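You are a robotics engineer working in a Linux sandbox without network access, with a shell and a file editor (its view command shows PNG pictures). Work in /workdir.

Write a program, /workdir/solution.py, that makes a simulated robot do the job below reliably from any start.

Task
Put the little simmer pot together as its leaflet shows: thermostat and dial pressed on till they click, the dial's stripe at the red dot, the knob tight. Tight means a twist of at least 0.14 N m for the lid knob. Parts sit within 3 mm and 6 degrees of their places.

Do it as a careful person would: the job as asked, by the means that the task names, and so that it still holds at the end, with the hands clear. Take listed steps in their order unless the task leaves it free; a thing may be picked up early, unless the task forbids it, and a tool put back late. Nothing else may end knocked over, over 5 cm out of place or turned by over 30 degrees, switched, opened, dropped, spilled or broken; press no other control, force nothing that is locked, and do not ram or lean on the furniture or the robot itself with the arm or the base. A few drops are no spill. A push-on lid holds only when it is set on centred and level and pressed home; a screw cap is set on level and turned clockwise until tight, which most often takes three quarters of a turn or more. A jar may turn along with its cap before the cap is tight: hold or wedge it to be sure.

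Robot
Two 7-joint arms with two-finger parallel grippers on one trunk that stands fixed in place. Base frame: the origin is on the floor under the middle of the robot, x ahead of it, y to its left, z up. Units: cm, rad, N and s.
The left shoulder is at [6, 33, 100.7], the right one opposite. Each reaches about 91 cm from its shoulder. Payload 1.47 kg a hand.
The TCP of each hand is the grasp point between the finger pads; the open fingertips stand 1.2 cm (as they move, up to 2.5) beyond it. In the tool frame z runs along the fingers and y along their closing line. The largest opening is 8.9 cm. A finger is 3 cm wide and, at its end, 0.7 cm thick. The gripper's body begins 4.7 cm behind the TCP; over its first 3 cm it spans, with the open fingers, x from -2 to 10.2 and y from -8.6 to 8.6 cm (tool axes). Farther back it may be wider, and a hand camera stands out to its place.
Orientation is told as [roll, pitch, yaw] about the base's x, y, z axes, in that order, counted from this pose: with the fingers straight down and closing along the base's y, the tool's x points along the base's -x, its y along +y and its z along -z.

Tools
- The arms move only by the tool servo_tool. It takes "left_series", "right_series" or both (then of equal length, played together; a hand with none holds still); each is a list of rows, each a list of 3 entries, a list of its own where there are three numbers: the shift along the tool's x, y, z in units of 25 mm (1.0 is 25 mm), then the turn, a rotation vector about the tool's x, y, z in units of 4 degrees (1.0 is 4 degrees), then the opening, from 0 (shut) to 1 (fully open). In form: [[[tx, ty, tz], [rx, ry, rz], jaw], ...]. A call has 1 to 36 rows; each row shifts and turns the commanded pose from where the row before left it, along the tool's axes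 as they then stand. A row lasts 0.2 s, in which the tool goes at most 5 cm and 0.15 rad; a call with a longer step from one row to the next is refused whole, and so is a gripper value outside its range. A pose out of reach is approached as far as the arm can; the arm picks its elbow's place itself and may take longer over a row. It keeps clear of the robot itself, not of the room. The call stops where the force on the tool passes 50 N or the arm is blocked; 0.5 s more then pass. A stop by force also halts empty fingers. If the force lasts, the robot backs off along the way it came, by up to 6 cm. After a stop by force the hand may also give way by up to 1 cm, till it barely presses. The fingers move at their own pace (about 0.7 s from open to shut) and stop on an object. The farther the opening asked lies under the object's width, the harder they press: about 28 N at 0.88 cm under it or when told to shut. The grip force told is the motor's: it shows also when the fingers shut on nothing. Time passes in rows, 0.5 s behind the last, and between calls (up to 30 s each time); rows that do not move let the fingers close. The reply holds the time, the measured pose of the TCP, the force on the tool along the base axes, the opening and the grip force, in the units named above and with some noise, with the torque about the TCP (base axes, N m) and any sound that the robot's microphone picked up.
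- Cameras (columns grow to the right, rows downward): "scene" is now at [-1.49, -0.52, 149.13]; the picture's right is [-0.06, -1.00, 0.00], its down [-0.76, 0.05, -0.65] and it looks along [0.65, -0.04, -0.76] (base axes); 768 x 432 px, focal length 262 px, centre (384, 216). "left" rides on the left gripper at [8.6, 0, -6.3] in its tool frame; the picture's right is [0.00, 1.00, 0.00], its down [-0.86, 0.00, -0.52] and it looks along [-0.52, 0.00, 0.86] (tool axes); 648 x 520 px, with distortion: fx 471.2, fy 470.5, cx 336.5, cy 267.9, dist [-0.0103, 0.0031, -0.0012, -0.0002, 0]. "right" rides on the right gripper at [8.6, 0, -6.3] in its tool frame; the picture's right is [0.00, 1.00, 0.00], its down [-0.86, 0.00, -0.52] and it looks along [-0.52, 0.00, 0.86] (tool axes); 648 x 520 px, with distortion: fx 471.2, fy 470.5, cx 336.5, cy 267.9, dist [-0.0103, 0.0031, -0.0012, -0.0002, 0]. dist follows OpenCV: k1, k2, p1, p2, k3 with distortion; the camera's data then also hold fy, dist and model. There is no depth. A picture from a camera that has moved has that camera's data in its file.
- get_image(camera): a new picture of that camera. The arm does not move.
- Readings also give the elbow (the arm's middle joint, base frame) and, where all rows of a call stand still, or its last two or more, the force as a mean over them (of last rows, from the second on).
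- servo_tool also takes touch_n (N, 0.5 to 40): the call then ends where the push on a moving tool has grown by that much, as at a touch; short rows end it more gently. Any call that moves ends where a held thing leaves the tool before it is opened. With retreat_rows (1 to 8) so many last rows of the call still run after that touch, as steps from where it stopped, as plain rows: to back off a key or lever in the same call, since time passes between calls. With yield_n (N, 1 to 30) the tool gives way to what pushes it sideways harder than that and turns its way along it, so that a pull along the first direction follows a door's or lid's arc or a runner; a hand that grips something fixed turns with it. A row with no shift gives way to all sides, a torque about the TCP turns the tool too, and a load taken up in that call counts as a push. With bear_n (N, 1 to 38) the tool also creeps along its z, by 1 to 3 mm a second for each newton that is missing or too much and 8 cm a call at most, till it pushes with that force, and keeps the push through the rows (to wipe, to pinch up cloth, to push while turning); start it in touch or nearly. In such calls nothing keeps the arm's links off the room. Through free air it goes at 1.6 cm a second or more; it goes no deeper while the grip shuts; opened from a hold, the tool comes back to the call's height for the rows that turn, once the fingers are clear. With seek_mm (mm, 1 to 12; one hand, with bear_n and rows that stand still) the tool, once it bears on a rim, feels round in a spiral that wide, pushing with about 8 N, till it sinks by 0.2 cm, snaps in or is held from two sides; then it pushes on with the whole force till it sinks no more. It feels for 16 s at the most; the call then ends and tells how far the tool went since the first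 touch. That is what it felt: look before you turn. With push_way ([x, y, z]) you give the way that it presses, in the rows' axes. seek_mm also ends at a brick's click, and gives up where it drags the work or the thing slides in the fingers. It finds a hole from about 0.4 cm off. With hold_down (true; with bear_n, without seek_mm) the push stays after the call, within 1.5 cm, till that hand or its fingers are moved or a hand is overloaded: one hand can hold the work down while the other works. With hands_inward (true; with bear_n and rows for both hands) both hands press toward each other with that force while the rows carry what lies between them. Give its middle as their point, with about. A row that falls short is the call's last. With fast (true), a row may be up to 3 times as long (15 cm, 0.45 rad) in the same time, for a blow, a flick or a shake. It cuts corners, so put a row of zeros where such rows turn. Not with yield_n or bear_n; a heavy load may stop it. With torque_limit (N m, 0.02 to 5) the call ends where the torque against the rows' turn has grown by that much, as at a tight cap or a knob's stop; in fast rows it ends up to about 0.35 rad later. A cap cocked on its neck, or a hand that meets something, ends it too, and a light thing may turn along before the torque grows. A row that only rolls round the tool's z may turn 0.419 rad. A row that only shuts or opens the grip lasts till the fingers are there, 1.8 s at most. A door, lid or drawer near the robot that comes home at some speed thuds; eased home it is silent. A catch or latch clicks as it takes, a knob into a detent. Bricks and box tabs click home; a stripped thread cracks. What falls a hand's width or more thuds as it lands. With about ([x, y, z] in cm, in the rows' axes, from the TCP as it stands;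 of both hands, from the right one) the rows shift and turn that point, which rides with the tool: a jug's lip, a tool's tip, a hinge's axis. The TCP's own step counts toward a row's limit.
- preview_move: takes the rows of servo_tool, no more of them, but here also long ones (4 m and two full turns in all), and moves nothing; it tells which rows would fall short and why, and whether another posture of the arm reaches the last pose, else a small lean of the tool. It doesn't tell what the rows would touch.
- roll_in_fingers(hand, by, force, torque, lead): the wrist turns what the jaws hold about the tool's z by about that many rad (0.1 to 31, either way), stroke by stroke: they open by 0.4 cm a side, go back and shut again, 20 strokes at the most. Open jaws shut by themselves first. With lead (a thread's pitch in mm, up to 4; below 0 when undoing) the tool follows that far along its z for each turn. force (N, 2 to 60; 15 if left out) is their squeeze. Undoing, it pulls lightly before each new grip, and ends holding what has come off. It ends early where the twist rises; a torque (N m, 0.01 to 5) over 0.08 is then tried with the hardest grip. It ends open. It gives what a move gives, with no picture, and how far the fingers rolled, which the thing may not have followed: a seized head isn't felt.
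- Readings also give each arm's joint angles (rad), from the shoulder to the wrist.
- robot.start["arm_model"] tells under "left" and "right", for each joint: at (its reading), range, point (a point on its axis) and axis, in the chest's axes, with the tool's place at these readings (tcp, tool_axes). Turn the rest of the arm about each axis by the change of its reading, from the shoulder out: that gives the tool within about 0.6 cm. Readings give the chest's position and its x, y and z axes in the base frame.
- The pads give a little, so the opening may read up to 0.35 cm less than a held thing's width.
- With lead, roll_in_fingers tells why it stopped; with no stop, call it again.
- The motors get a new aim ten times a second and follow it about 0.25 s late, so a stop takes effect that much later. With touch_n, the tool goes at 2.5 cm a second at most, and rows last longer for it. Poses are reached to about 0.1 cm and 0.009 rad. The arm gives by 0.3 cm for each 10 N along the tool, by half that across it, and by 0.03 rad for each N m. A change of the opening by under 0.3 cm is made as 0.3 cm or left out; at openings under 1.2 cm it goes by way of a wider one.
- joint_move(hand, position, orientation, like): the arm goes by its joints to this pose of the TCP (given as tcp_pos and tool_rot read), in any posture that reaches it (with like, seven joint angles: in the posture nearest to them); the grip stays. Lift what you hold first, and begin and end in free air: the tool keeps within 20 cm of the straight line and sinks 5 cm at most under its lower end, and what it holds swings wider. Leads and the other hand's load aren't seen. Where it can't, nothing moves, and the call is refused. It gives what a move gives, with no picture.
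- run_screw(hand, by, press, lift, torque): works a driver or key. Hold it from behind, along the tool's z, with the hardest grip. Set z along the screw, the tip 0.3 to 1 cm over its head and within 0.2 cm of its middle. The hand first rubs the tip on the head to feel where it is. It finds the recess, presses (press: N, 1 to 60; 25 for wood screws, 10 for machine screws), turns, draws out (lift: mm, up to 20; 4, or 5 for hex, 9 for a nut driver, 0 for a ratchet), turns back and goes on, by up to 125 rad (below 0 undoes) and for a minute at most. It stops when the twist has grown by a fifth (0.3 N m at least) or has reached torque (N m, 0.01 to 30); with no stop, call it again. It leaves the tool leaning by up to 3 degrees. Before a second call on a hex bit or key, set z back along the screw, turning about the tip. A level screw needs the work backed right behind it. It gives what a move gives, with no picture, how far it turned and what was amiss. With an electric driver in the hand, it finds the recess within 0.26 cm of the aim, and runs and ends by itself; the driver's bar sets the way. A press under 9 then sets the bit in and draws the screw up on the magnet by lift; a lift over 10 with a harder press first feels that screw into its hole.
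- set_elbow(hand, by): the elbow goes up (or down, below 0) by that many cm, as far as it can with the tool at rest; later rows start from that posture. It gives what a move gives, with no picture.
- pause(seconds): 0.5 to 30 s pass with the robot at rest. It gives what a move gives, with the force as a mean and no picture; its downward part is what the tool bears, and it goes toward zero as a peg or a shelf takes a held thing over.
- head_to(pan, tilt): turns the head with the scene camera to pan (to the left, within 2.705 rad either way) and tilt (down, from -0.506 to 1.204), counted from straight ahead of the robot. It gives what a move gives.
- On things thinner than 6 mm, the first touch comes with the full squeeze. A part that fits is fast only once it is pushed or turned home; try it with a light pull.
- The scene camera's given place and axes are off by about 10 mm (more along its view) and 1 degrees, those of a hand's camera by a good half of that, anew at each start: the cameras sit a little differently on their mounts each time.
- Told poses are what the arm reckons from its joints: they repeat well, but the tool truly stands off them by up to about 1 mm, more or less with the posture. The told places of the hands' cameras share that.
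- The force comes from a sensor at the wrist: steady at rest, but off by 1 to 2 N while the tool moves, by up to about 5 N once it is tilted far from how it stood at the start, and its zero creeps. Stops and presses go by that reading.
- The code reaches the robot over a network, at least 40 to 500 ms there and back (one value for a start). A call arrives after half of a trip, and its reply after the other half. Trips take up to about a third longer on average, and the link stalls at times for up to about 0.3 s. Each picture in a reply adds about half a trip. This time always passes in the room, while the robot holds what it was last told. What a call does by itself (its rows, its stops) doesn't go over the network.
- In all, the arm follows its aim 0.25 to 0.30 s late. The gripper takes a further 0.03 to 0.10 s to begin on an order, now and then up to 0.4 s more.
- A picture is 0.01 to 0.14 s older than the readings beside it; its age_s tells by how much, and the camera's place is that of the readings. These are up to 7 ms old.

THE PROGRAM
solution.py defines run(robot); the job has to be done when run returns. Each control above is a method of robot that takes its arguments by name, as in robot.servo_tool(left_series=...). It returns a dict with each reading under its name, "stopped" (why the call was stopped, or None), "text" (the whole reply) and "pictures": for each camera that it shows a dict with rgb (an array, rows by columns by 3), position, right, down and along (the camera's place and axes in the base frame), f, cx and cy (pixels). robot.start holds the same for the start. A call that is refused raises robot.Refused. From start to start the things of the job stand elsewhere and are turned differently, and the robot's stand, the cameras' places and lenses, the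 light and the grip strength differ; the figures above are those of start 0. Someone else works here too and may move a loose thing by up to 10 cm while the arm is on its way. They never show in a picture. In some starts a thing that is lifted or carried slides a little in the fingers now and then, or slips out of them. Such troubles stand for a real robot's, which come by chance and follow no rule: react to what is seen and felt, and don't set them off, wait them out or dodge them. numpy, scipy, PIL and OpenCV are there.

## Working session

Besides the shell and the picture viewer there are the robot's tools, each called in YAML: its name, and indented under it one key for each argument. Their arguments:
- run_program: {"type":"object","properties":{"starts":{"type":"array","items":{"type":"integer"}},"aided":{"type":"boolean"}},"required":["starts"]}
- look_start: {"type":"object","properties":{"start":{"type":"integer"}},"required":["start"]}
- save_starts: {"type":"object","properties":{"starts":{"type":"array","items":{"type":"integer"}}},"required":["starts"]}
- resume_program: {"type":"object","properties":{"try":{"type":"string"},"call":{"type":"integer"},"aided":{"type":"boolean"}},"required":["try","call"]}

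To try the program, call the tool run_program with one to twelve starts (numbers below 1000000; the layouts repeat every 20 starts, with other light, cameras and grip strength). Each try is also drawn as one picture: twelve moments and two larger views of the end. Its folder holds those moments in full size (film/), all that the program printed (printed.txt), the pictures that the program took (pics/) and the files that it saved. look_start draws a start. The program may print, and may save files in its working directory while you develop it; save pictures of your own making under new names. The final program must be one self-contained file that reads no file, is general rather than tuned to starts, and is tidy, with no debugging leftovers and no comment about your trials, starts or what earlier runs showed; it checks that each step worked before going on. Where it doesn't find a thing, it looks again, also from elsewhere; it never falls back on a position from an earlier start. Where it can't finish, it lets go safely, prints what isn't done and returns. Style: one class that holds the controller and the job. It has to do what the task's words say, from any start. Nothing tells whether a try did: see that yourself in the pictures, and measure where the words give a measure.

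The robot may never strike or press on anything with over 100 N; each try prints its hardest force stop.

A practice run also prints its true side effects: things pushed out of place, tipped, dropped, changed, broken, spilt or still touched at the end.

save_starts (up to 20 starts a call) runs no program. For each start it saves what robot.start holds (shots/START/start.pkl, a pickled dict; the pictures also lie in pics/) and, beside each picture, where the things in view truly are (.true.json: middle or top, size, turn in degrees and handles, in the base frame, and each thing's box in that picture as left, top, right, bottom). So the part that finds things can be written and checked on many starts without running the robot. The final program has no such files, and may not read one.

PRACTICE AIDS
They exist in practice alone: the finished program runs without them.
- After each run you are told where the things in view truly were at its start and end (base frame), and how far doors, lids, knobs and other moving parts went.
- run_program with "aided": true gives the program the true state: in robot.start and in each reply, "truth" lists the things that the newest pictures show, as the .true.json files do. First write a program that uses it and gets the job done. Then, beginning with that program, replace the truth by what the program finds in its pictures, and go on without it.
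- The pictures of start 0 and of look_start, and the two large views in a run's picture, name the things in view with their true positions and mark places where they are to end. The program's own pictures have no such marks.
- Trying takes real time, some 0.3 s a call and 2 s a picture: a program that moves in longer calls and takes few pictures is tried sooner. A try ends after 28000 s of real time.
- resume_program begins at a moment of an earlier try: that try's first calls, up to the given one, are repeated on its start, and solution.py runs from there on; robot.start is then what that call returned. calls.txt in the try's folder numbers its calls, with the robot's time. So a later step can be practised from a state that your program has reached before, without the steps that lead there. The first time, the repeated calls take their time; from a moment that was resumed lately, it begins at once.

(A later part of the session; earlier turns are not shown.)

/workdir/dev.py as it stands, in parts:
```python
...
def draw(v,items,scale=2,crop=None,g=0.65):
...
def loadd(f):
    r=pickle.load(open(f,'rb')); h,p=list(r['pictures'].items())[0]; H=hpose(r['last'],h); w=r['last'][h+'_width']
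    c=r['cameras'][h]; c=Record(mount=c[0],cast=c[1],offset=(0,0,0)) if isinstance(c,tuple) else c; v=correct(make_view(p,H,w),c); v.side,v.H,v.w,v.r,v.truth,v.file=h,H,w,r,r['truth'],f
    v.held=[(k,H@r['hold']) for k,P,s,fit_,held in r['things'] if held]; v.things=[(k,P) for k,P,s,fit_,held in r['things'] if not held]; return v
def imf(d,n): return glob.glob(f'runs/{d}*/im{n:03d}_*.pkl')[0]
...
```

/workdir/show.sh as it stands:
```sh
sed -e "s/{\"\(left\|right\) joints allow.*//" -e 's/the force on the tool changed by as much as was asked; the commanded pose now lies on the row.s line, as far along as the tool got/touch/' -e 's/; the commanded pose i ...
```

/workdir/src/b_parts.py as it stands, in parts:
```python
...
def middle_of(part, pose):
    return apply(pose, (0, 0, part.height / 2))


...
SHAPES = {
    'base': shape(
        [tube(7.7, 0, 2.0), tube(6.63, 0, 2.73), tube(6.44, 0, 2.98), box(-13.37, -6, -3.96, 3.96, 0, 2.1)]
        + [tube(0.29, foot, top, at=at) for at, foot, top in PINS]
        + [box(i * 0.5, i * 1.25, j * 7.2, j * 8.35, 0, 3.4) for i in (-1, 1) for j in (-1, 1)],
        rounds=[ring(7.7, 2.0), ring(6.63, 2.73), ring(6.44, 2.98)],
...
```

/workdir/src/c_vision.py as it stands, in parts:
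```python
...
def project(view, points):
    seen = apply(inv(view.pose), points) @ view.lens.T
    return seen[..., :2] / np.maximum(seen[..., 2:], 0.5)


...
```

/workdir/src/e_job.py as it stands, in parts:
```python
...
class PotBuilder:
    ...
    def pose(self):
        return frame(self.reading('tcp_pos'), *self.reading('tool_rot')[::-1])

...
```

```bash
cd /workdir; echo "== 51"; sh show.sh runs/018_start51 150 | tail -n +3 | cut -c1-170
```

```text
== 51
28 plan dial right cost 3.0 at [54.2 -48.23] s0.67 yaw 2.39>-2.89 tilt .00>0.00 err [.1 -.03 .06] -.2 3.7s
31 plan dial right cost 2.4 at [54.18 -48.23] s0.68 yaw 2.43>-2.89 tilt .00>0.00 err [.08 -.03 .06] 2.1 2.4s
39 im 15 hold dial .43 w 2.75 [-.1 -.05 -. -.35 -.43 -3.39] err [.09 -.04 .06] -1.3
44 im 16 hold dial .58 w 2.75 [.17 .01 -.18 -.23 1.3 2.09] err [-. .04 -.13] 1.2
44 im 16 host base .62 [-.05 .08 -.1 . . .95] err [-.04 .15 -.04] .6
47 lowered dial touch rel base [-9.67 -.01 3.01 -.15 -.1 -179.87] F [.1 -.3 -.4] w 2.75
48 rub .05 dz -.77 [-9.7 .04 2.24] F [. -.1 -.3]
49 lowered dial touch rel base [-9.71 .05 2.22 -.13 .1 179.9 ] F [.3 -.3 .1] w 2.75
54 im 17 host base .71 [.02 .04 .02 . . -.07] err [-.03 .19 -.02] .5
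54 im 17 inspect dial OK .77 [-.01 -.01 .03] [.37 -.08 .37] err [-.02 . .01] .9
62 servo_tool [49.24 -12.52 80.36 .17 .02 -165.01] F [-5.9 -3.7 19.9] w .0 HEARD snap
64 plan shield left cost 3.8 at [50.86 29.3 ] s0.57 yaw 2.63>1.06 tilt .00>0.00 err [.06 .1 .06] -.2 3.2s
70 plan shield left cost 3.2 at [50.79 29.3 ] s0.72 yaw 2.63>1.06 tilt .00>0.00 err [-.01 .1 .06] -.3 3.0s
78 im 19 hold shield .74 w .49 [-.01 .08 .03 -.06 .08 .24] err [.03 .04 .1 ] -.1
83 im 20 hold shield .80 w .49 [-.03 .09 .02 .62 .27 -.05] err [-.04 .09 .15] -.4
83 im 20 host base .71 [.01 -.09 .1 . . -.94] err [-.01 .09 .08] -.4
87 lowered shield touch rel base [.07 .04 3.01 -.17 .15 .28] F [-.2 .2 .5] w .49
92 im 21 host base .72 [.02 .03 -. . . -.07] err [. .12 .08] -.5
92 im 21 inspect shield OK .76 [.06 .02 .03] [-.12 .11 .13] err [-.04 .14 .11] -.4
92 stage thermostat [1.57 . ] [50.03 -.55] s0.78
92 plan thermostat left cost 6.4 at [50.03 -.55] s0.78 yaw -2.86>-2.62 tilt .15>1.12 err [-.11 -.54 .05] .0 4.3s
94 plan thermostat left cost 6.1 at [50.24 .14] s0.71 yaw -2.92>-2.62 tilt .15>1.12 err [.1 .15 .05] .0 1.9s
the fingers met something on their way to the thermostat
100 stage thermostat [1.57 . ] [50.24 .14] s0.71
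100 plan thermostat left cost 6.5 at [50.24 .14] s0.71 yaw -2.92>-2.62 tilt .15>1.12 err [.1 .15 .05] .0 2.1s
102 plan thermostat left cost 6.3 at [50.21 .12] s0.70 yaw -2.92>-2.62 tilt .15>1.12 err [.07 .14 .05] .0 2.5s
the fingers met something on their way to the thermostat
108 stage thermostat [1.57 . ] [50.21 .12] s0.70
108 plan thermostat left cost 6.6 at [50.21 .12] s0.70 yaw -2.92>-2.62 tilt .15>1.12 err [.07 .14 .05] .0 3.5s
110 plan thermostat left cost 6.3 at [50.23 .12] s0.71 yaw -2.92>-2.62 tilt .15>1.12 err [.09 .13 .05] .0 2.1s
the thermostat is not seen in the fingers
124 stage thermostat [1.57 . ] [50.23 .13] s0.71
124 plan thermostat left cost 6.5 at [50.23 .13] s0.71 yaw -2.92>-2.62 tilt .15>1.12 err [-1.46 .9 .25] .0 7.0s
126 plan thermostat left cost 6.4 at [50.18 .25] s0.69 yaw -2.93>-2.62 tilt .15>1.12 err [-1.51 1.01 .25] .0 3.4s
the thermostat is not seen in the fingers
140 stage thermostat [1.57 . ] [50.19 .25] s0.69
140 plan thermostat left cost 7.3 at [50.19 .25] s0.69 yaw -2.93>-2.62 tilt .15>1.12 err [-1.48 1.02 .25] .0 1.9s
142 plan thermostat left cost 6.1 at [50.16 .3 ] s0.71 yaw -2.95>-2.62 tilt .15>1.12 err [-1.51 1.07 .25] .0 2.0s
the thermostat is not seen in the fingers
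156 stage thermostat [1.57 . ] [50.16 .3 ] s0.71
156 plan thermostat left cost 6.5 at [50.16 .3 ] s0.71 yaw -2.95>-2.62 tilt .15>1.12 err [-1.49 1.18 .25] .0 2.0s
158 plan thermostat left cost 7.2 at [50.16 .23] s0.71 yaw -2.96>-2.62 tilt .15>1.12 err [-1.48 1.11 .25] .0 6.1s
the fingers met something on their way to the thermostat
164 stage thermostat [1.57 . ] [50.16 .23] s0.71
164 plan thermostat left cost 7.5 at [50.16 .23] s0.71 yaw -2.96>-2.62 tilt .15>1.12 err [-1.48 1.11 .25] .0 2.7s
166 plan thermostat left cost 6.9 at [50.18 .26] s0.71 yaw -2.96>-2.62 tilt .15>1.12 err [-1.47 1.14 .25] .0 3.2s
the thermostat is not seen in the fingers
180 stage thermostat [1.57 . ] [50.18 .25] s0.71
180 plan thermostat left cost 8.2 at [50.18 .25] s0.71 yaw -2.96>-2.62 tilt .15>1.12 err [-1.47 1.13 .26] .0 1.8s
182 plan thermostat left cost 6.3 at [50.17 .29] s0.70 yaw -2.97>-2.62 tilt .15>1.12 err [-1.48 1.17 .26] .0 1.8s
the thermostat is not seen in the fingers
Not done: place the thermostat click the thermostat place the spacer place the spacer place the spacer place the plate place the shell place the handl
Traceback most recent call last:
 File "solution.py" line 1782 in run
 if not plan: LIMIT=1400; d.build; d.shove0.5
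 ~~~~~~~^^^^^
 File "solution.py" line 1774 in shove
 s.inspectstepcrock; s.measure_hosts.looklid; knob.pose=frameapplylid.pose00KNOB_HOME; way=s.plan[knob][knob.pose]; s.useway.hand; s.graspway
 ~~~~~~~~~^^^^^^^^^^^^
 File "solution.py" line 1712 in inspect
 seatok=super.inspectstepthing; o=invseat@thing.pose; s.logims.view.ninspectthing.kindOK if ok else BADthing.scoremiddle_ofthing.parto-00thing.part.he
 ~~~~~~~~~~~~~~~^^^^^^^^^^^^
 File "solution.py" line 1425 in inspect
 part host hand = thing.part self.fittedstep.host self.pose
 ^^^^^^^^^^
AttributeError: NoneType object has no attribute part

 
```

```bash
cd /workdir && cat > pic.py <<'E'
from dev import *
# usage: pic.py run kind n n n ...  : crops round the kind with and without overlay
d,kind=sys.argv[1:3]; ims=[]
for n in map(int,sys.argv[3:]):
    v=loadd(imf(d,n)); A=v.held+v.things; C=[(k,P) for k,P in A if k==kind]
    T=[t for t in v.truth or [] if t['name'].split()[-1]==kind]
    k,P=min(C,key=lambda c:norm(project(v,middle_of(SHAPES[kind],c[1]))-(336,268))); c=project(v,middle_of(SHAPES[kind],P)); S=3
    R=int(max(70,SHAPES[kind].radius*1.5*470/norm(v.pose[:3,3]-P[:3,3]))); c=np.clip(c,R,(648-R,520-R)).astype(int) if R<260 else np.array((324,260)); R=min(R,259)
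    im=draw(v,[(k,P,[(SHAPES[a].solids,b) for a,b in A if b is not P])],S)[(c[1]-R)*S:(c[1]+R)*S,(c[0]-R)*S:(c[0]+R)*S]
    im=cv2.resize(im,(400,400),interpolation=cv2.INTER_AREA); cv2.putText(im,str(n),(5,20),0,0.7,(255,255,255),2); ims.append(im)
    print(n,'belief',middle_of(SHAPES[kind],P),'axis',P[:3,2],'held' if v.held else '',[(t['centre'],t['yaw'],t['tilt']) for t in T])
while len(ims)%4 and len(ims)>4: ims.append(0*ims[0])
cv2.imwrite('v/a.png',np.vstack([np.hstack(ims[i:i+4]) for i in range(0,len(ims),4)]))
E
python3 pic.py 018_start51 thermostat 22 23 24 26 27 28 29 30
```

```text
22 belief [51.27 -0.19 75.05] axis [0.96 0.28 0.  ]  [([51.4, 0.3, 75.0], 14.0, 90)]
23 belief [51.5   0.42 75.05] axis [0.98 0.22 0.  ]  [([51.4, 0.3, 75.0], 14.0, 90)]
24 belief [51.5   0.42 75.05] axis [0.98 0.22 0.  ]  [([51.4, 0.3, 75.0], 14.0, 90)]
26 belief [51.47  0.41 75.05] axis [0.98 0.22 0.  ]  [([51.4, 0.3, 75.0], 14.0, 90)]
27 belief [51.5   0.41 75.05] axis [0.98 0.22 0.  ] held [([51.4, 0.3, 75.0], 106.0, 90)]
28 belief [51.5   0.42 75.05] axis [0.98 0.22 0.  ]  [([51.4, 0.5, 75.0], 103.0, 90)]
29 belief [51.5   0.42 75.05] axis [0.98 0.22 0.  ]  [([51.4, 0.5, 75.0], 103.0, 90)]
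30 belief [51.44  0.52 75.05] axis [0.98 0.21 0.  ] held [([51.4, 0.5, 75.0], 99.0, 91)]
```

View /workdir/v/a.png

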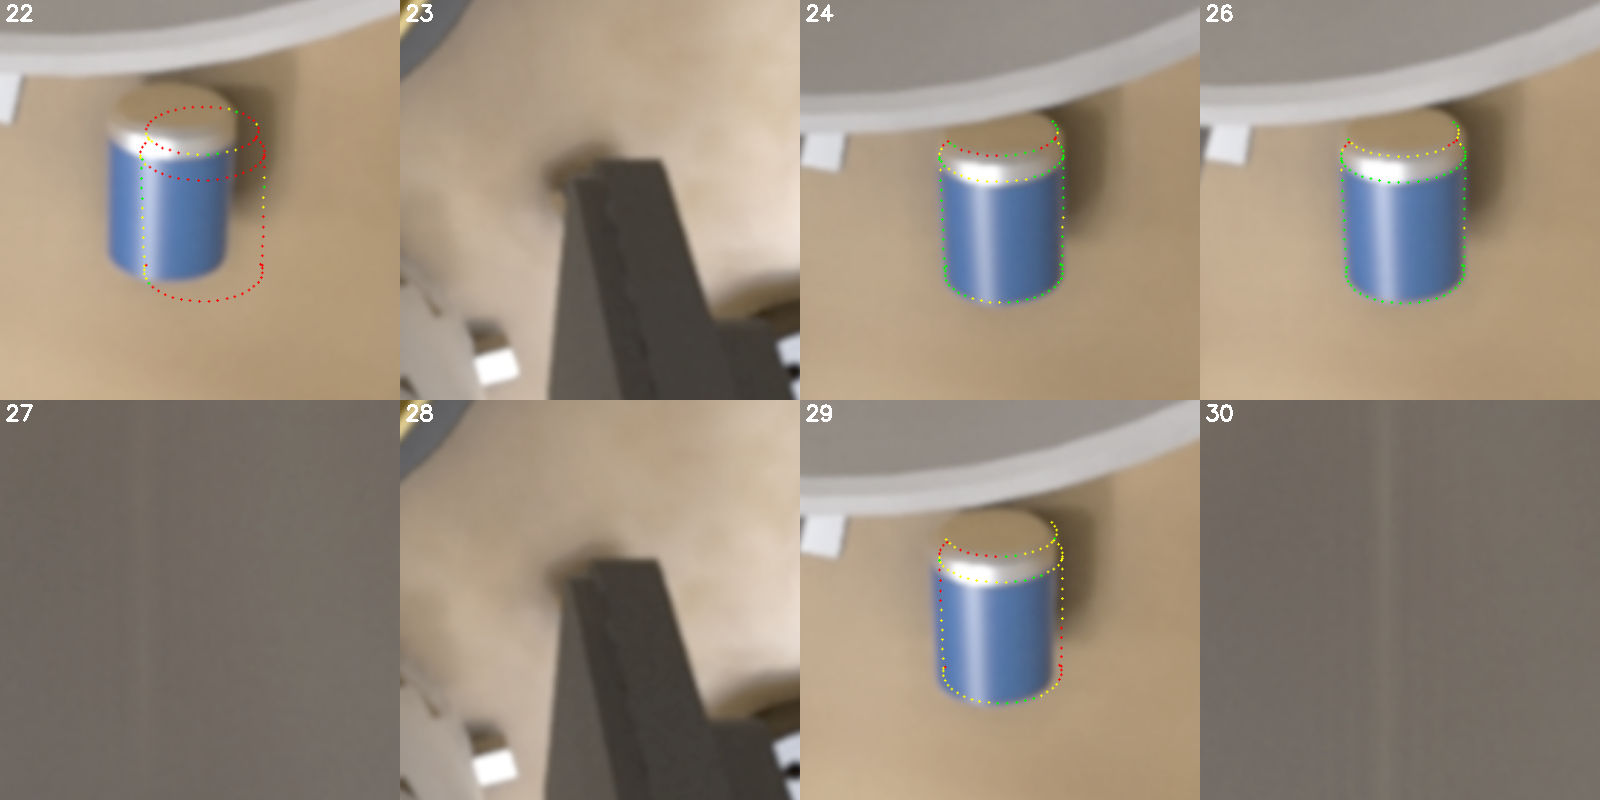

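```bash
cd /workdir && echo "== 45"; sh show.sh runs/018_start45 150 | tail -n +3 | grep -v "^ \|host\|lowered" | cut -c1-150 | tail -n +8 | head -90
```

```text
== 45
63 servo_tool [36. 1.22 80.5 -.45 -.45 179.68] F [-2.9 -4.3 18.7] w .0 HEARD snap
65 plan shield left cost 3.4 at [56.58 39.69] s0.72 yaw 2.31>1.80 tilt .00>0.00 err [.18 -.11 -.05] -.4 2.4s
71 plan shield left cost 2.8 at [56.43 39.7 ] s0.77 yaw 2.31>1.80 tilt .00>0.00 err [.03 -.1 -.05] -.5 .8s
the fingers met something on their way to the shield
77 plan shield left cost 2.9 at [56.43 39.7 ] s0.77 yaw 2.31>1.83 tilt .00>0.00 err [8.93 .1 -.05] .5 .7s
79 plan shield left cost 3.2 at [47.58 39.56] s0.75 yaw -2.66>1.04 tilt .00>0.00 err [.08 -.04 -.05] .5 1.9s
81 plan shield left cost 3.0 at [47.57 39.56] s0.76 yaw -2.14>-2.62 tilt .00>0.00 err [.07 -.04 -.05] .4 1.0s
89 im 22 hold shield .79 w .41 [.02 .28 .04 -. .4 -.08] err [.1 -.09 -.02] .3
94 im 23 hold shield .79 w .41 [-.03 .02 .01 .28 .04 -.17] err [.09 -.11 .04] .2
103 im 24 inspect shield OK .78 [.02 -.03 .04] [.17 -.31 .31] err [-. -.04 -.02] -.2
103 stage thermostat [1.57 . ] [29.42 17.26] s0.70
103 plan thermostat left cost 5.0 at [29.42 17.26] s0.70 yaw 2.34>-2.09 tilt .45>0.82 err [-1.4 1.37 -.06] .0 29.3s
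105 plan thermostat None 2.6s
105 plan thermostat left cost 1.0 at [30.85 15.81] s0.75 yaw 2.35>1.57 tilt .00>0.00 err [.03 -.07 -.06] .0 5.4s
107 plan thermostat left cost 1.0 at [30.84 15.81] s0.76 yaw 2.35>1.57 tilt .00>0.00 err [.02 -.07 -.06] .0 6.1s
115 im 27 hold thermostat .45 w 2.01 [.03 .04 -. .02 .46 2.36] err [1.91 -.06 -.06] .0
123 staged True [[39.8 28.2 75.0] -2.0 90]
123 stage thermostat [1.57 . ] [39.48 26.9 ] s0.76
123 plan thermostat left cost 5.5 at [39.48 26.9 ] s0.76 yaw -1.57>-2.09 tilt .45>0.82 err [10.6 11.01 -.06] .0 6.8s
125 plan thermostat left cost 5.0 at [39.75 26.9 ] s0.77 yaw -1.61>-2.09 tilt .45>0.82 err [1.25 -1.34 .14] .0 3.3s
133 im 29 hold thermostat .55 w 1.97 [-.17 -.01 .08 .04 -.32 .16] err [1.25 -1.16 .14] .0
141 staged True [[35.9 18.4 75.3] -115.0 0]
141 plan thermostat left cost 2.7 at [36.48 19.19] s0.77 yaw .52>1.04 tilt .00>0.00 err [-2.02 -9.05 -.85] .0 .9s
143 plan thermostat left cost 2.2 at [35.88 18.39] s0.67 yaw .68>1.04 tilt .00>0.00 err [-.02 -.01 -.05] .0 .7s
151 im 31 hold thermostat .69 w 2.01 [-.01 .09 . -.23 .39 -.45] err [-.09 .04 -.05] .0
156 im 32 hold thermostat .76 w 2.01 [-.02 .01 .01 -.08 -.08 .41] err [-.04 -.06 -.04] .0
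165 im 33 inspect thermostat OK .76 [-.06 -. .02] [.07 1.39 .66] err [-.05 -.13 -.02] .0
173 servo_tool [45.48 1.15 82.05 -.2 -.25 59.99] F [-3.7 4.2 16.9] w .0 HEARD snap
175 plan spacer left cost 2.7 at [35.47 12.4 ] s0.80 yaw 1.10>3.14 tilt .00>0.00 err [-.03 . -.05] .0 1.7s
178 plan spacer left cost 2.7 at [35.45 12.34] s0.66 yaw 1.09>3.14 tilt .00>0.00 err [-.05 -.06 -.05] .0 .8s
186 im 35 hold spacer .63 w 1.56 [.02 -.01 .01 -.13 -.07 1.43] err [-.03 -.05 -.04] .0
191 im 36 hold spacer .63 w 1.56 [.01 -.01 -. -. .27 -.03] err [.02 -.13 -.08] .0
200 im 37 inspect spacer OK .84 [-.05 .05 . ] [.51 -.41 -.06] err [-.03 -.09 -.1 ] .0
200 plan spacer left cost 3.6 at [35.45 -14.01] s0.86 yaw 2.93>2.09 tilt .15>0.15 err [.05 -.01 -.05] .0 2.2s
202 plan spacer left cost 3.6 at [35.41 -14. ] s0.81 yaw 2.69>2.09 tilt .15>0.15 err [.01 -. -.05] .0 1.1s
210 im 39 hold spacer .57 w 1.56 [.02 -.03 -. -.71 -.13 .3 ] err [.02 -.05 -.06] .0
215 im 40 hold spacer .62 w 1.56 [.03 .02 .01 .21 -.1 -1.93] err [-.05 -.12 -.04] .0
224 im 41 inspect spacer OK .92 [.04 -.01 .01] [.56 .29 -.02] err [-.04 -.07 -.06] .0
224 plan spacer left cost 4.2 at [27.4 25.02] s0.87 yaw 2.60>1.04 tilt .30>0.30 err [. -.18 -.05] .0 .9s
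226 plan spacer left cost 4.2 at [27.46 25.1 ] s0.74 yaw 2.61>1.04 tilt .30>0.30 err [.06 -.1 -.05] .0 .8s
234 im 43 hold spacer .57 w 1.56 [.03 .05 -. -1.1 -.06 -3.29] err [. -.12 -.05] .0
239 im 44 hold spacer .67 w 1.56 [.02 .01 .01 . -.03 . ] err [-.05 -.08 -.04] .0
248 im 45 inspect spacer OK .82 [.08 -.01 -.01] [.31 .54 -.94] err [-. -.04 -.07] .0
248 plan plate left cost 1.6 at [33.87 37.06] s0.69 yaw .95>0.52 tilt .00>0.00 err [.17 -.14 -.05] -.3 .7s
250 plan plate left cost 1.6 at [33.72 37.13] s0.76 yaw .95>0.52 tilt .00>0.00 err [.02 -.07 -.05] -.4 .7s
258 im 47 hold plate .84 w .41 [.01 -.03 -.03 -.11 -.09 .11] err [-.05 .02 -.1 ] -.3
263 im 48 hold plate .79 w .44 [.03 .02 . -.74 -.09 -.11] err [-.04 -.02 -.01] -.5
272 im 49 inspect plate OK .77 [.06 -.05 -.06] [-.21 -.05 -.33] err [-.01 -.03 -.15] .3
272 plan shell left cost 1.5 at [51.44 20.15] s0.81 yaw 2.04>0.52 tilt .00>0.00 err [.04 -.05 -.05] -.2 .5s
274 plan shell left cost 1.3 at [51.41 20.14] s0.68 yaw 2.04>0.52 tilt .00>0.00 err [.01 -.06 -.05] -.1 .5s
281 im 51 hold shell .68 w .44 [.11 .11 -.02 -.02 .29 -1.05] err [-.05 -.16 -.07] -.1
286 im 52 hold shell .78 w .44 [.05 .05 -.07 .43 -.36 -.45] err [-.07 .07 -.04] -.7
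295 im 53 inspect shell OK .65 [-.07 .02 -.04] [-.12 .08 .24] err [.01 -.03 -.12] -.0
295 plan handle left cost 1.7 at [27.49 -10.15] s0.80 yaw .51>-1.57 tilt .00>0.00 err [.09 -.05 -.05] -.1 .9s
297 plan handle left cost 1.7 at [27.34 -10.15] s0.83 yaw .51>-1.57 tilt .00>0.00 err [-.06 -.05 -.05] -.1 .5s
303 im 55 hold handle .73 w 4.22 [.05 .05 -.01 -.79 1.81 -.6 ] err [-.06 -.02 -.09] -.6
308 im 56 hold handle .72 w 4.22 [-.08 -. .09 -.22 2.25 -.69] err [-.01 .12 .09] -1.8
314 rub .05 dz -.19 [-.05 9.04 10.39] F [-.2 .4 1.4]
316 rub .1 dz -.23 [-.04 9.07 10.17] F [-2.1 .6 .3]
318 rub .16 dz -.20 [-.02 9.01 9.97] F [-2.7 .7 1.5]
320 rub .22 dz -.07 [.11 9. 9.89] F [-3.6 2.3 3.2]
323 im 57 hold handle .81 w 4.22 [-.07 -. .02 .15 .21 .07] err [-.01 .15 .18] -.8
the pot is not seen where it stood
332 plan handle left cost 4.8 at [26.02 -20.59] s0.77 yaw 2.57>0.01 tilt .30>0.30 err [-.08 .01 -.05] .2 .6s
334 plan handle left cost 4.8 at [26.08 -20.61] s0.76 yaw 2.57>0.01 tilt .30>0.30 err [-.02 -.01 -.05] .1 .3s
342 im 60 hold handle .69 w 4.22 [-.06 -.05 -.01 -.3 -.39 -1.23] err [-.04 .01 -.15] -.0
344 servo_tool STOP stopped in row 8 left hand: the held thing left the tool [25.16 -19.97 91.98 -22.1 6.86 145.15] F [-.1 .6 -1. ] w .0 HEARD thud
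stopped in row 8 left hand: the held thing left the tool
348 plan handle None .6s
348 stage handle [0 0] [27.34 -10.15] s0.83
348 plan handle None .2s
349 staged False [[25.8 -22.1 75.0] 169.0 0 [27.5 -10.0 75.0] -150.0 0]
349 stage handle [0 0] [25.79 -22.15] s0.67
349 plan handle left cost 3.8 at [25.79 -22.15] s0.67 yaw 1.39>1.57 tilt .30>0.30 err [-.01 -.05 -.05] .4 .6s
352 plan handle left cost 3.9 at [25.77 -22.14] s0.70 yaw 1.37>1.57 tilt .30>0.30 err [-.03 -.04 -.05] -.7 .6s
360 im 63 hold handle .56 w 3.67 [-.08 -.01 -.03 -1.8 -.4 -2.03] err [.04 -.03 -.06] -2.1
368 staged True [[36.4 12.5 75.0] -178.0 0 [27.5 -10.0 75.0] -150.0 0]
368 plan handle left cost 2.3 at [36.21 12.49] s0.70 yaw 3.14>0.01 tilt .00>0.00 err [8.71 22.49 -.05] -30.0 .8s
370 plan handle left cost 2.1 at [36.41 12.46] s0.88 yaw -3.10>0.01 tilt .00>0.00 err [.01 -.04 -.05] .4 .6s
378 im 65 hold handle .65 w 4.22 [.07 .14 -.06 .36 -.11 -.02] err [-.06 -.1 -.12] .4
383 im 66 hold handle .65 w 4.22 [-.02 .01 -.01 -.17 -.81 -.35] err [.1 .01 -.1 ] .1
the handle is not seen in its place
398 plan handle None .2s
398 stage handle [0 0] [27.34 -10.15] s0.83
398 plan handle None .2s
399 staged False [[50.5 -11.1 75.0] 122.0 0 [27.5 -10.0 75.0] -150.0 0]
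no way to bring the handle to its place
401 plan handle None .2s
401 stage handle [0 0] [27.34 -10.15] s0.83
401 plan handle None .2s
```

```bash
cd /workdir && sh show.sh runs/018_start45 220 | awk '$1>=296 && $1<=398' | cut -c1-200 | head -60
```

```text
297 plan handle left cost 1.7 at [27.34 -10.15] s0.83 yaw .51>-1.57 tilt .00>0.00 err [-.06 -.05 -.05] -.1 .5s
303 im 55 hold handle .73 w 4.22 [.05 .05 -.01 -.79 1.81 -.6 ] err [-.06 -.02 -.09] -.6
308 im 56 hold handle .72 w 4.22 [-.08 -. .09 -.22 2.25 -.69] err [-.01 .12 .09] -1.8
308 im 56 host shell .59 [.12 -.04 .04 . . .04] err [.05 .09 -.04] .0
312 lowered handle touch rel base [-.04 9.08 10.59 .01 .08 90.06] F [-.4 .3 -1.2] w 4.22
314 rub .05 dz -.19 [-.05 9.04 10.39] F [-.2 .4 1.4]
316 rub .1 dz -.23 [-.04 9.07 10.17] F [-2.1 .6 .3]
318 rub .16 dz -.20 [-.02 9.01 9.97] F [-2.7 .7 1.5]
320 rub .22 dz -.07 [.11 9. 9.89] F [-3.6 2.3 3.2]
323 im 57 hold handle .81 w 4.22 [-.07 -. .02 .15 .21 .07] err [-.01 .15 .18] -.8
323 im 57 host shell .10 [-. -. . . . -.] err [-.05 -.01 -3.54] -1.0
327 lowered handle touch rel base [-18.15 -11.4 .2 .01 .04 -150.75] F [-.2 .1 -.1] w 4.22
332 plan handle left cost 4.8 at [26.02 -20.59] s0.77 yaw 2.57>0.01 tilt .30>0.30 err [-.08 .01 -.05] .2 .6s
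334 plan handle left cost 4.8 at [26.08 -20.61] s0.76 yaw 2.57>0.01 tilt .30>0.30 err [-.02 -.01 -.05] .1 .3s
342 im 60 hold handle .69 w 4.22 [-.06 -.05 -.01 -.3 -.39 -1.23] err [-.04 .01 -.15] -.0
344 servo_tool STOP stopped in row 8 left hand: the held thing left the tool [25.16 -19.97 91.98 -22.1 6.86 145.15] F [-.1 .6 -1. ] w .0 HEARD thud
348 plan handle None .6s
348 stage handle [0 0] [27.34 -10.15] s0.83
348 plan handle None .2s
349 staged False [[25.8 -22.1 75.0] 169.0 0 [27.5 -10.0 75.0] -150.0 0]
349 stage handle [0 0] [25.79 -22.15] s0.67
349 plan handle left cost 3.8 at [25.79 -22.15] s0.67 yaw 1.39>1.57 tilt .30>0.30 err [-.01 -.05 -.05] .4 .6s
352 plan handle left cost 3.9 at [25.77 -22.14] s0.70 yaw 1.37>1.57 tilt .30>0.30 err [-.03 -.04 -.05] -.7 .6s
360 im 63 hold handle .56 w 3.67 [-.08 -.01 -.03 -1.8 -.4 -2.03] err [.04 -.03 -.06] -2.1
364 lowered handle touch rel base [-20.99 .15 .41 .09 .22 -89.9 ] F [-.1 -.1 -.5] w 3.64
368 staged True [[36.4 12.5 75.0] -178.0 0 [27.5 -10.0 75.0] -150.0 0]
368 plan handle left cost 2.3 at [36.21 12.49] s0.70 yaw 3.14>0.01 tilt .00>0.00 err [8.71 22.49 -.05] -30.0 .8s
370 plan handle left cost 2.1 at [36.41 12.46] s0.88 yaw -3.10>0.01 tilt .00>0.00 err [.01 -.04 -.05] .4 .6s
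378 im 65 hold handle .65 w 4.22 [.07 .14 -.06 .36 -.11 -.02] err [-.06 -.1 -.12] .4
383 im 66 hold handle .65 w 4.22 [-.02 .01 -.01 -.17 -.81 -.35] err [.1 .01 -.1 ] .1
383 im 66 host shell .06 [. . . . . .] err [-2.65 -1.04 4.36] 4.3
387 lowered handle free rel base [-.08 9.1 9.54 .33 .15 90.01] F [.7 .1 -.5] w 4.22
392 im 67 host shell .27 [. . . . . .] err [-.25 -.84 3.06] 35.3
394 im 68 host shell .23 [. . . . . .] err [-.25 -.84 3.06] 35.3
396 im 69 host shell .18 [. . . . . .] err [-.25 -.84 3.06] 35.3
398 plan handle None .2s
398 stage handle [0 0] [27.34 -10.15] s0.83
398 plan handle None .2s
```

View /workdir/runs/018_start45/film.png

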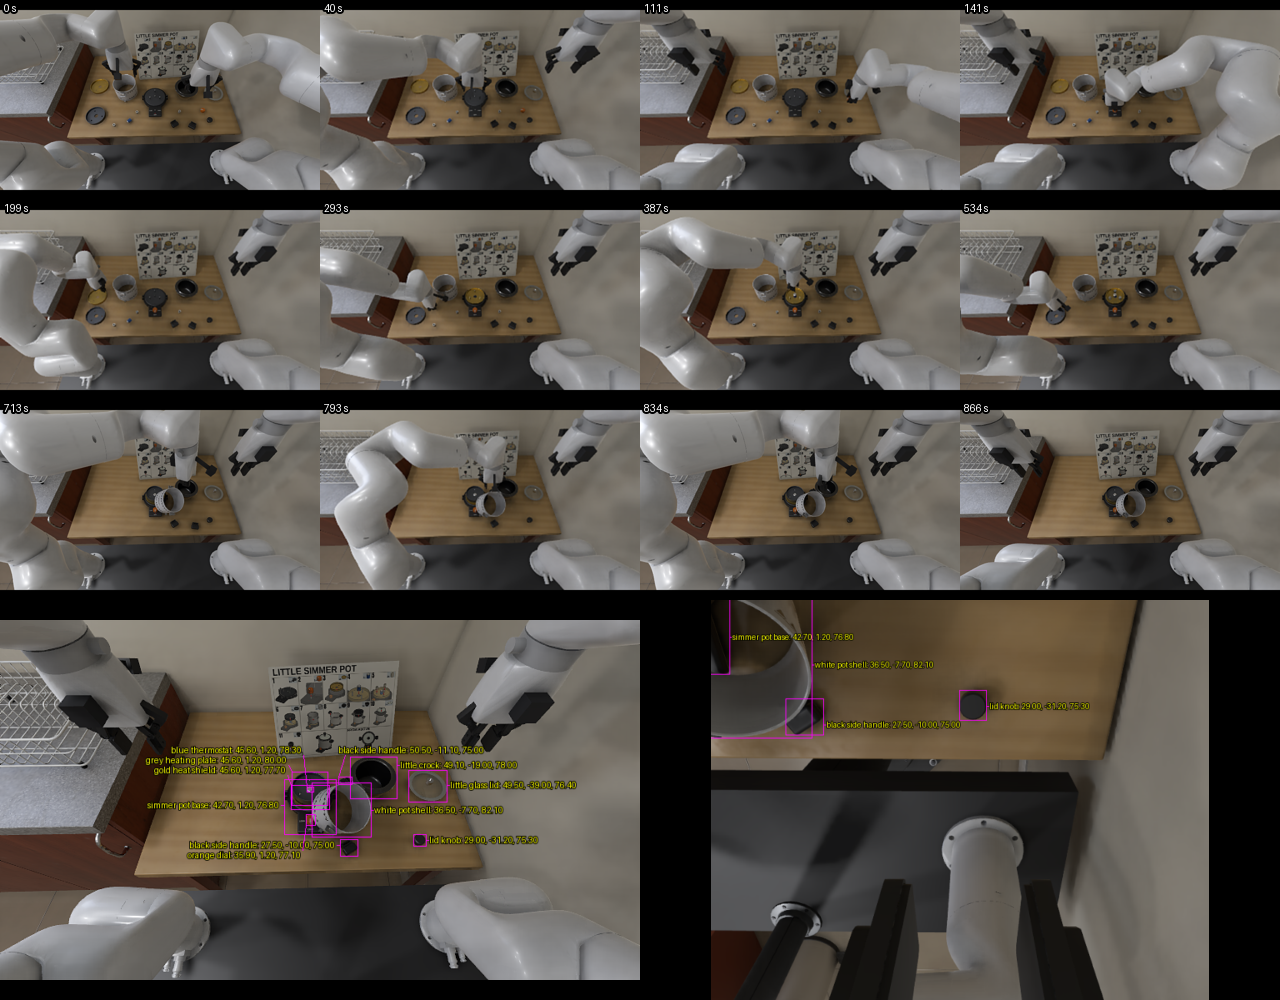

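```bash
cd /workdir && python3 pic.py 018_start45 handle 55 56 57 60 63 65 66 54 | cut -c1-220
```

```text
55 belief [ 27.34 -10.15  74.95] axis [0. 0. 1.] held [([26.1, -20.6, 75.0], 147.0, 0), ([27.4, -10.1, 75.0], -151.0, 0)]
56 belief [45.51 10.18 88.73] axis [ 0. -0.  1.] held [([26.1, -20.6, 75.0], 147.0, 0), ([45.5, 10.2, 88.8], 91.0, 2)]
57 belief [45.59 10.38 88.87] axis [-0.01  0.    1.  ] held [([26.1, -20.6, 75.0], 147.0, 0), ([45.6, 10.3, 88.9], 91.0, 4)]
60 belief [ 26.08 -20.61  74.95] axis [ 0. -0.  1.] held [([26.2, -20.6, 75.1], 146.0, 0), ([27.5, -10.0, 75.0], -150.0, 0)]
63 belief [ 25.77 -22.14  74.95] axis [-0. -0.  1.] held [([25.8, -22.2, 75.0], 169.0, 0), ([27.5, -10.0, 75.0], -150.0, 0)]
65 belief [36.41 12.46 74.95] axis [0. 0. 1.] held [([36.4, 12.4, 75.0], -178.0, 0), ([27.5, -10.0, 75.0], -150.0, 0)]
66 belief [45.59 -8.88 89.82] axis [-0.01  0.02  1.  ] held [([45.5, -8.9, 89.9], 0.0, 2), ([27.5, -10.0, 75.0], -150.0, 0)]
54 belief [ 27.49 -10.15  74.95] axis [0. 0. 1.]  [([26.1, -20.6, 75.0], 147.0, 0), ([27.4, -10.1, 75.0], -151.0, 0)]
```

View /workdir/v/a.png

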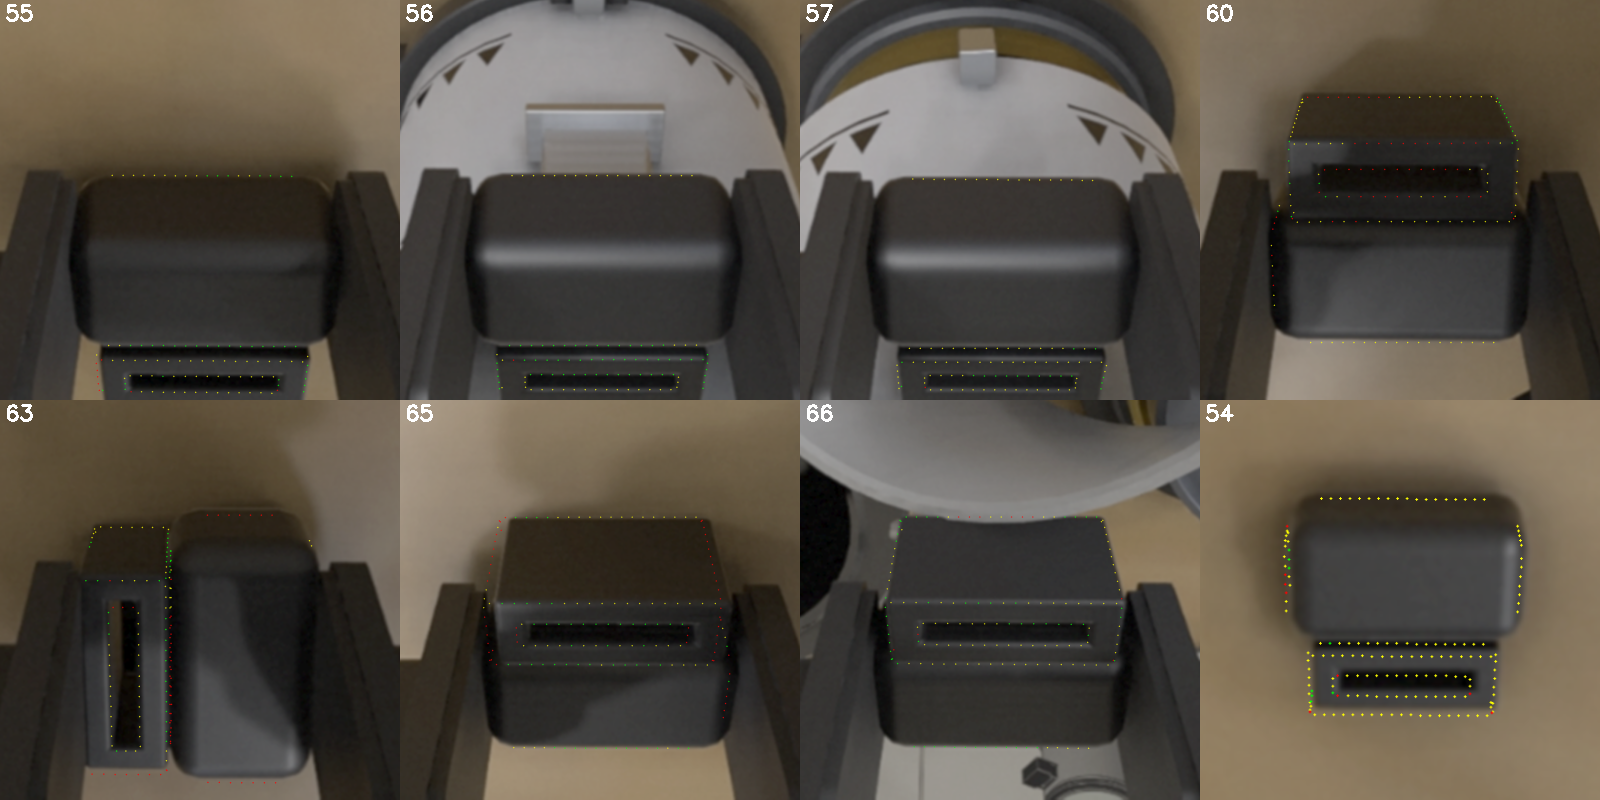

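```bash
cd /workdir && echo "== 41"; sh show.sh runs/018_start41 200 | grep -v "^ " | awk '/rub|BAD|screw|EXP|^[a-z]/ || $1>560' | cut -c1-200 | head -70
```

```text
== 41
the shield is not in the fingers as it should be
145 rub .05 dz -.49 [-.02 .04 3.59] F [.3 .6 -.2]
331 rub .05 dz -.69 [-.15 -9.1 10.61] F [. -1. .]
407 screwplan right yaw 1.05 tilt 1.10 9 tilt .15 6.1s
417 screw bear [-.7 -.3 1.1] > [-2.3 -.7 11.8] 6
418 screw start [[66.1 1.1] -142.0 87.0 180.0 91.1 174.0]
423 screw bear [-1.6 -.5 11.6] > [-1.2 -.5 12.6] 1
524 screw bear [-.9 -.7 2.2] > [-2.2 -1.3 12.5] 6
525 screw before [.02 .03 .02 .02 .01 -.01 .01 .03 .01 -. .01 -. -. .05 -. .03 .02 .02 .01 .01 -. -.03 .01 .03 .01 .04 .01] [[66.2 1.2] -142.0 87.0 -180.0 90.7 -175.0]
528 screw tighten [.22 .23] F [1.1 .7 .5] [[66.2 1.2] -142.0 87.0 -180.0 90.7 -179.0]
530 screw end [[66.2 1.2] -142.0 87.0 -180.0 90.7 -179.0]
537 im 72 inspect crock BAD .83 [.29 .19 -.28] [.24 -1.1 -.99] err [.07 .07 -.16] .0
565 im 78 hold knob .70 w 3.2 [.01 . .01 .52 -.45 -1.32] err [-.02 -.03 .13] .0
566 EXP shoved F [-2.3 .3 .4]
573 EXP [[66.4 .9 83.7] -141.0 0] [[66.4 .9 89.4] -180.0 0] [[66.4 .9 92.1] -179.0 0] [[66.0 1.1 81.3] -91.0 0]
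575 im 79 host shell .0 [. . . . . -.] err [.06 -.2 .12] 1.3
575 im 79 inspect crock BAD .70 [.24 -.17 . ] [.55 -.55 .85] err [-.03 .01 .13] .0
576 im 80 host lid .97 [.07 -.45 -.02 . . . ] err [.06 -.08 .12] .0
576 plan knob left cost 2.9 at [66.46 .82] s0.68 yaw 2.62>2.62 tilt .30>0.30 err [.06 -.08 .1 ] .0 .2s
584 im 81 hold knob .70 w 3.2 [.01 -.02 .02 .26 -.48 -.22] err [.04 -.05 .11] .0
590 im 82 host shell .0 [. . . . . -.] err [.06 -.2 .12] 1.3
590 im 82 inspect crock BAD .60 [.17 -.15 .04] [.28 -.33 .29] err [.1 -.02 .16] .0
591 im 83 host lid .97 [-.06 .29 .02 . . -. ] err [-.04 -.07 .14] .0
591 plan knob left cost 2.8 at [66.16 .83] s0.68 yaw 2.62>2.62 tilt .30>0.30 err [-.04 -.07 .12] .0 .2s
599 im 84 hold knob .72 w 3.2 [-.03 .01 . .06 -.41 -.03] err [-.03 .01 .12] .0
605 im 85 host shell .0 [. . . . . -.] err [.06 -.2 .12] 1.3
605 im 85 inspect crock BAD .69 [.15 -.15 . ] [.33 -.43 .29] err [.08 -.02 .13] .0
606 im 86 host lid .97 [-.02 -.03 -.01 . . . ] err [-.01 -. .13] .0
606 plan knob left cost 2.9 at [66.19 .8 ] s0.68 yaw 2.62>2.62 tilt .30>0.30 err [-.01 -. .11] .0 .2s
614 im 87 hold knob .70 w 3.2 [-.03 .04 -. .09 -.45 .05] err [-.02 -.04 .12] .0
620 im 88 host shell .0 [. . . . . -.] err [.06 -.2 .12] 1.3
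620 im 88 inspect crock BAD .67 [.14 -.14 .02] [.27 -.37 1.71] err [.07 -.03 .14] .0
621 im 89 host lid .97 [. .04 . . . -. ] err [.05 .01 .13] .0
621 plan knob left cost 2.8 at [66.15 .81] s0.68 yaw 2.62>2.62 tilt .30>0.30 err [.05 .01 .11] .0 .2s
627 im 90 hold knob .69 w 3.2 [-.01 -.01 . .1 -.4 -.12] err [.05 .02 .12] .0
the crock is not in the middle of the shell
635 im 92 host shell .0 [-. . . . . -.] err [.02 -.01 .12] 1.6
635 im 92 inspect crock BAD .75 [. -.32 -.01] [.62 .03 .75] err [-.04 -.05 .11] .0
636 im 93 host lid .94 [-.16 -.04 -.01 . . -. ] err [.01 -.06 .12] .0
636 plan knob left cost 3.1 at [66.11 .84] s0.68 yaw 2.88>2.88 tilt .30>0.30 err [.01 -.06 .1 ] .0 .2s
644 im 94 hold knob .67 w 3.08 [.01 -.02 .02 .09 -.43 -.29] err [-.02 -.02 .12] .0
650 im 95 host shell .0 [-. . . . . -.] err [.02 -.01 .12] 1.6
650 im 95 inspect crock OK .71 [-.15 .06 -.02] [.14 .46 -.02] err [-.07 -.05 .1 ] .0
651 im 96 host lid .97 [.22 .34 .01 . . . ] err [.02 -.07 .12] .0
654 EXP lid-crock [-.01 .08] [[65.9 1.1 83.7] -141.0 0] [[65.8 1.2 89.4] 180.0 0] [[65.8 1.2 92.1] -179.0 0]
```

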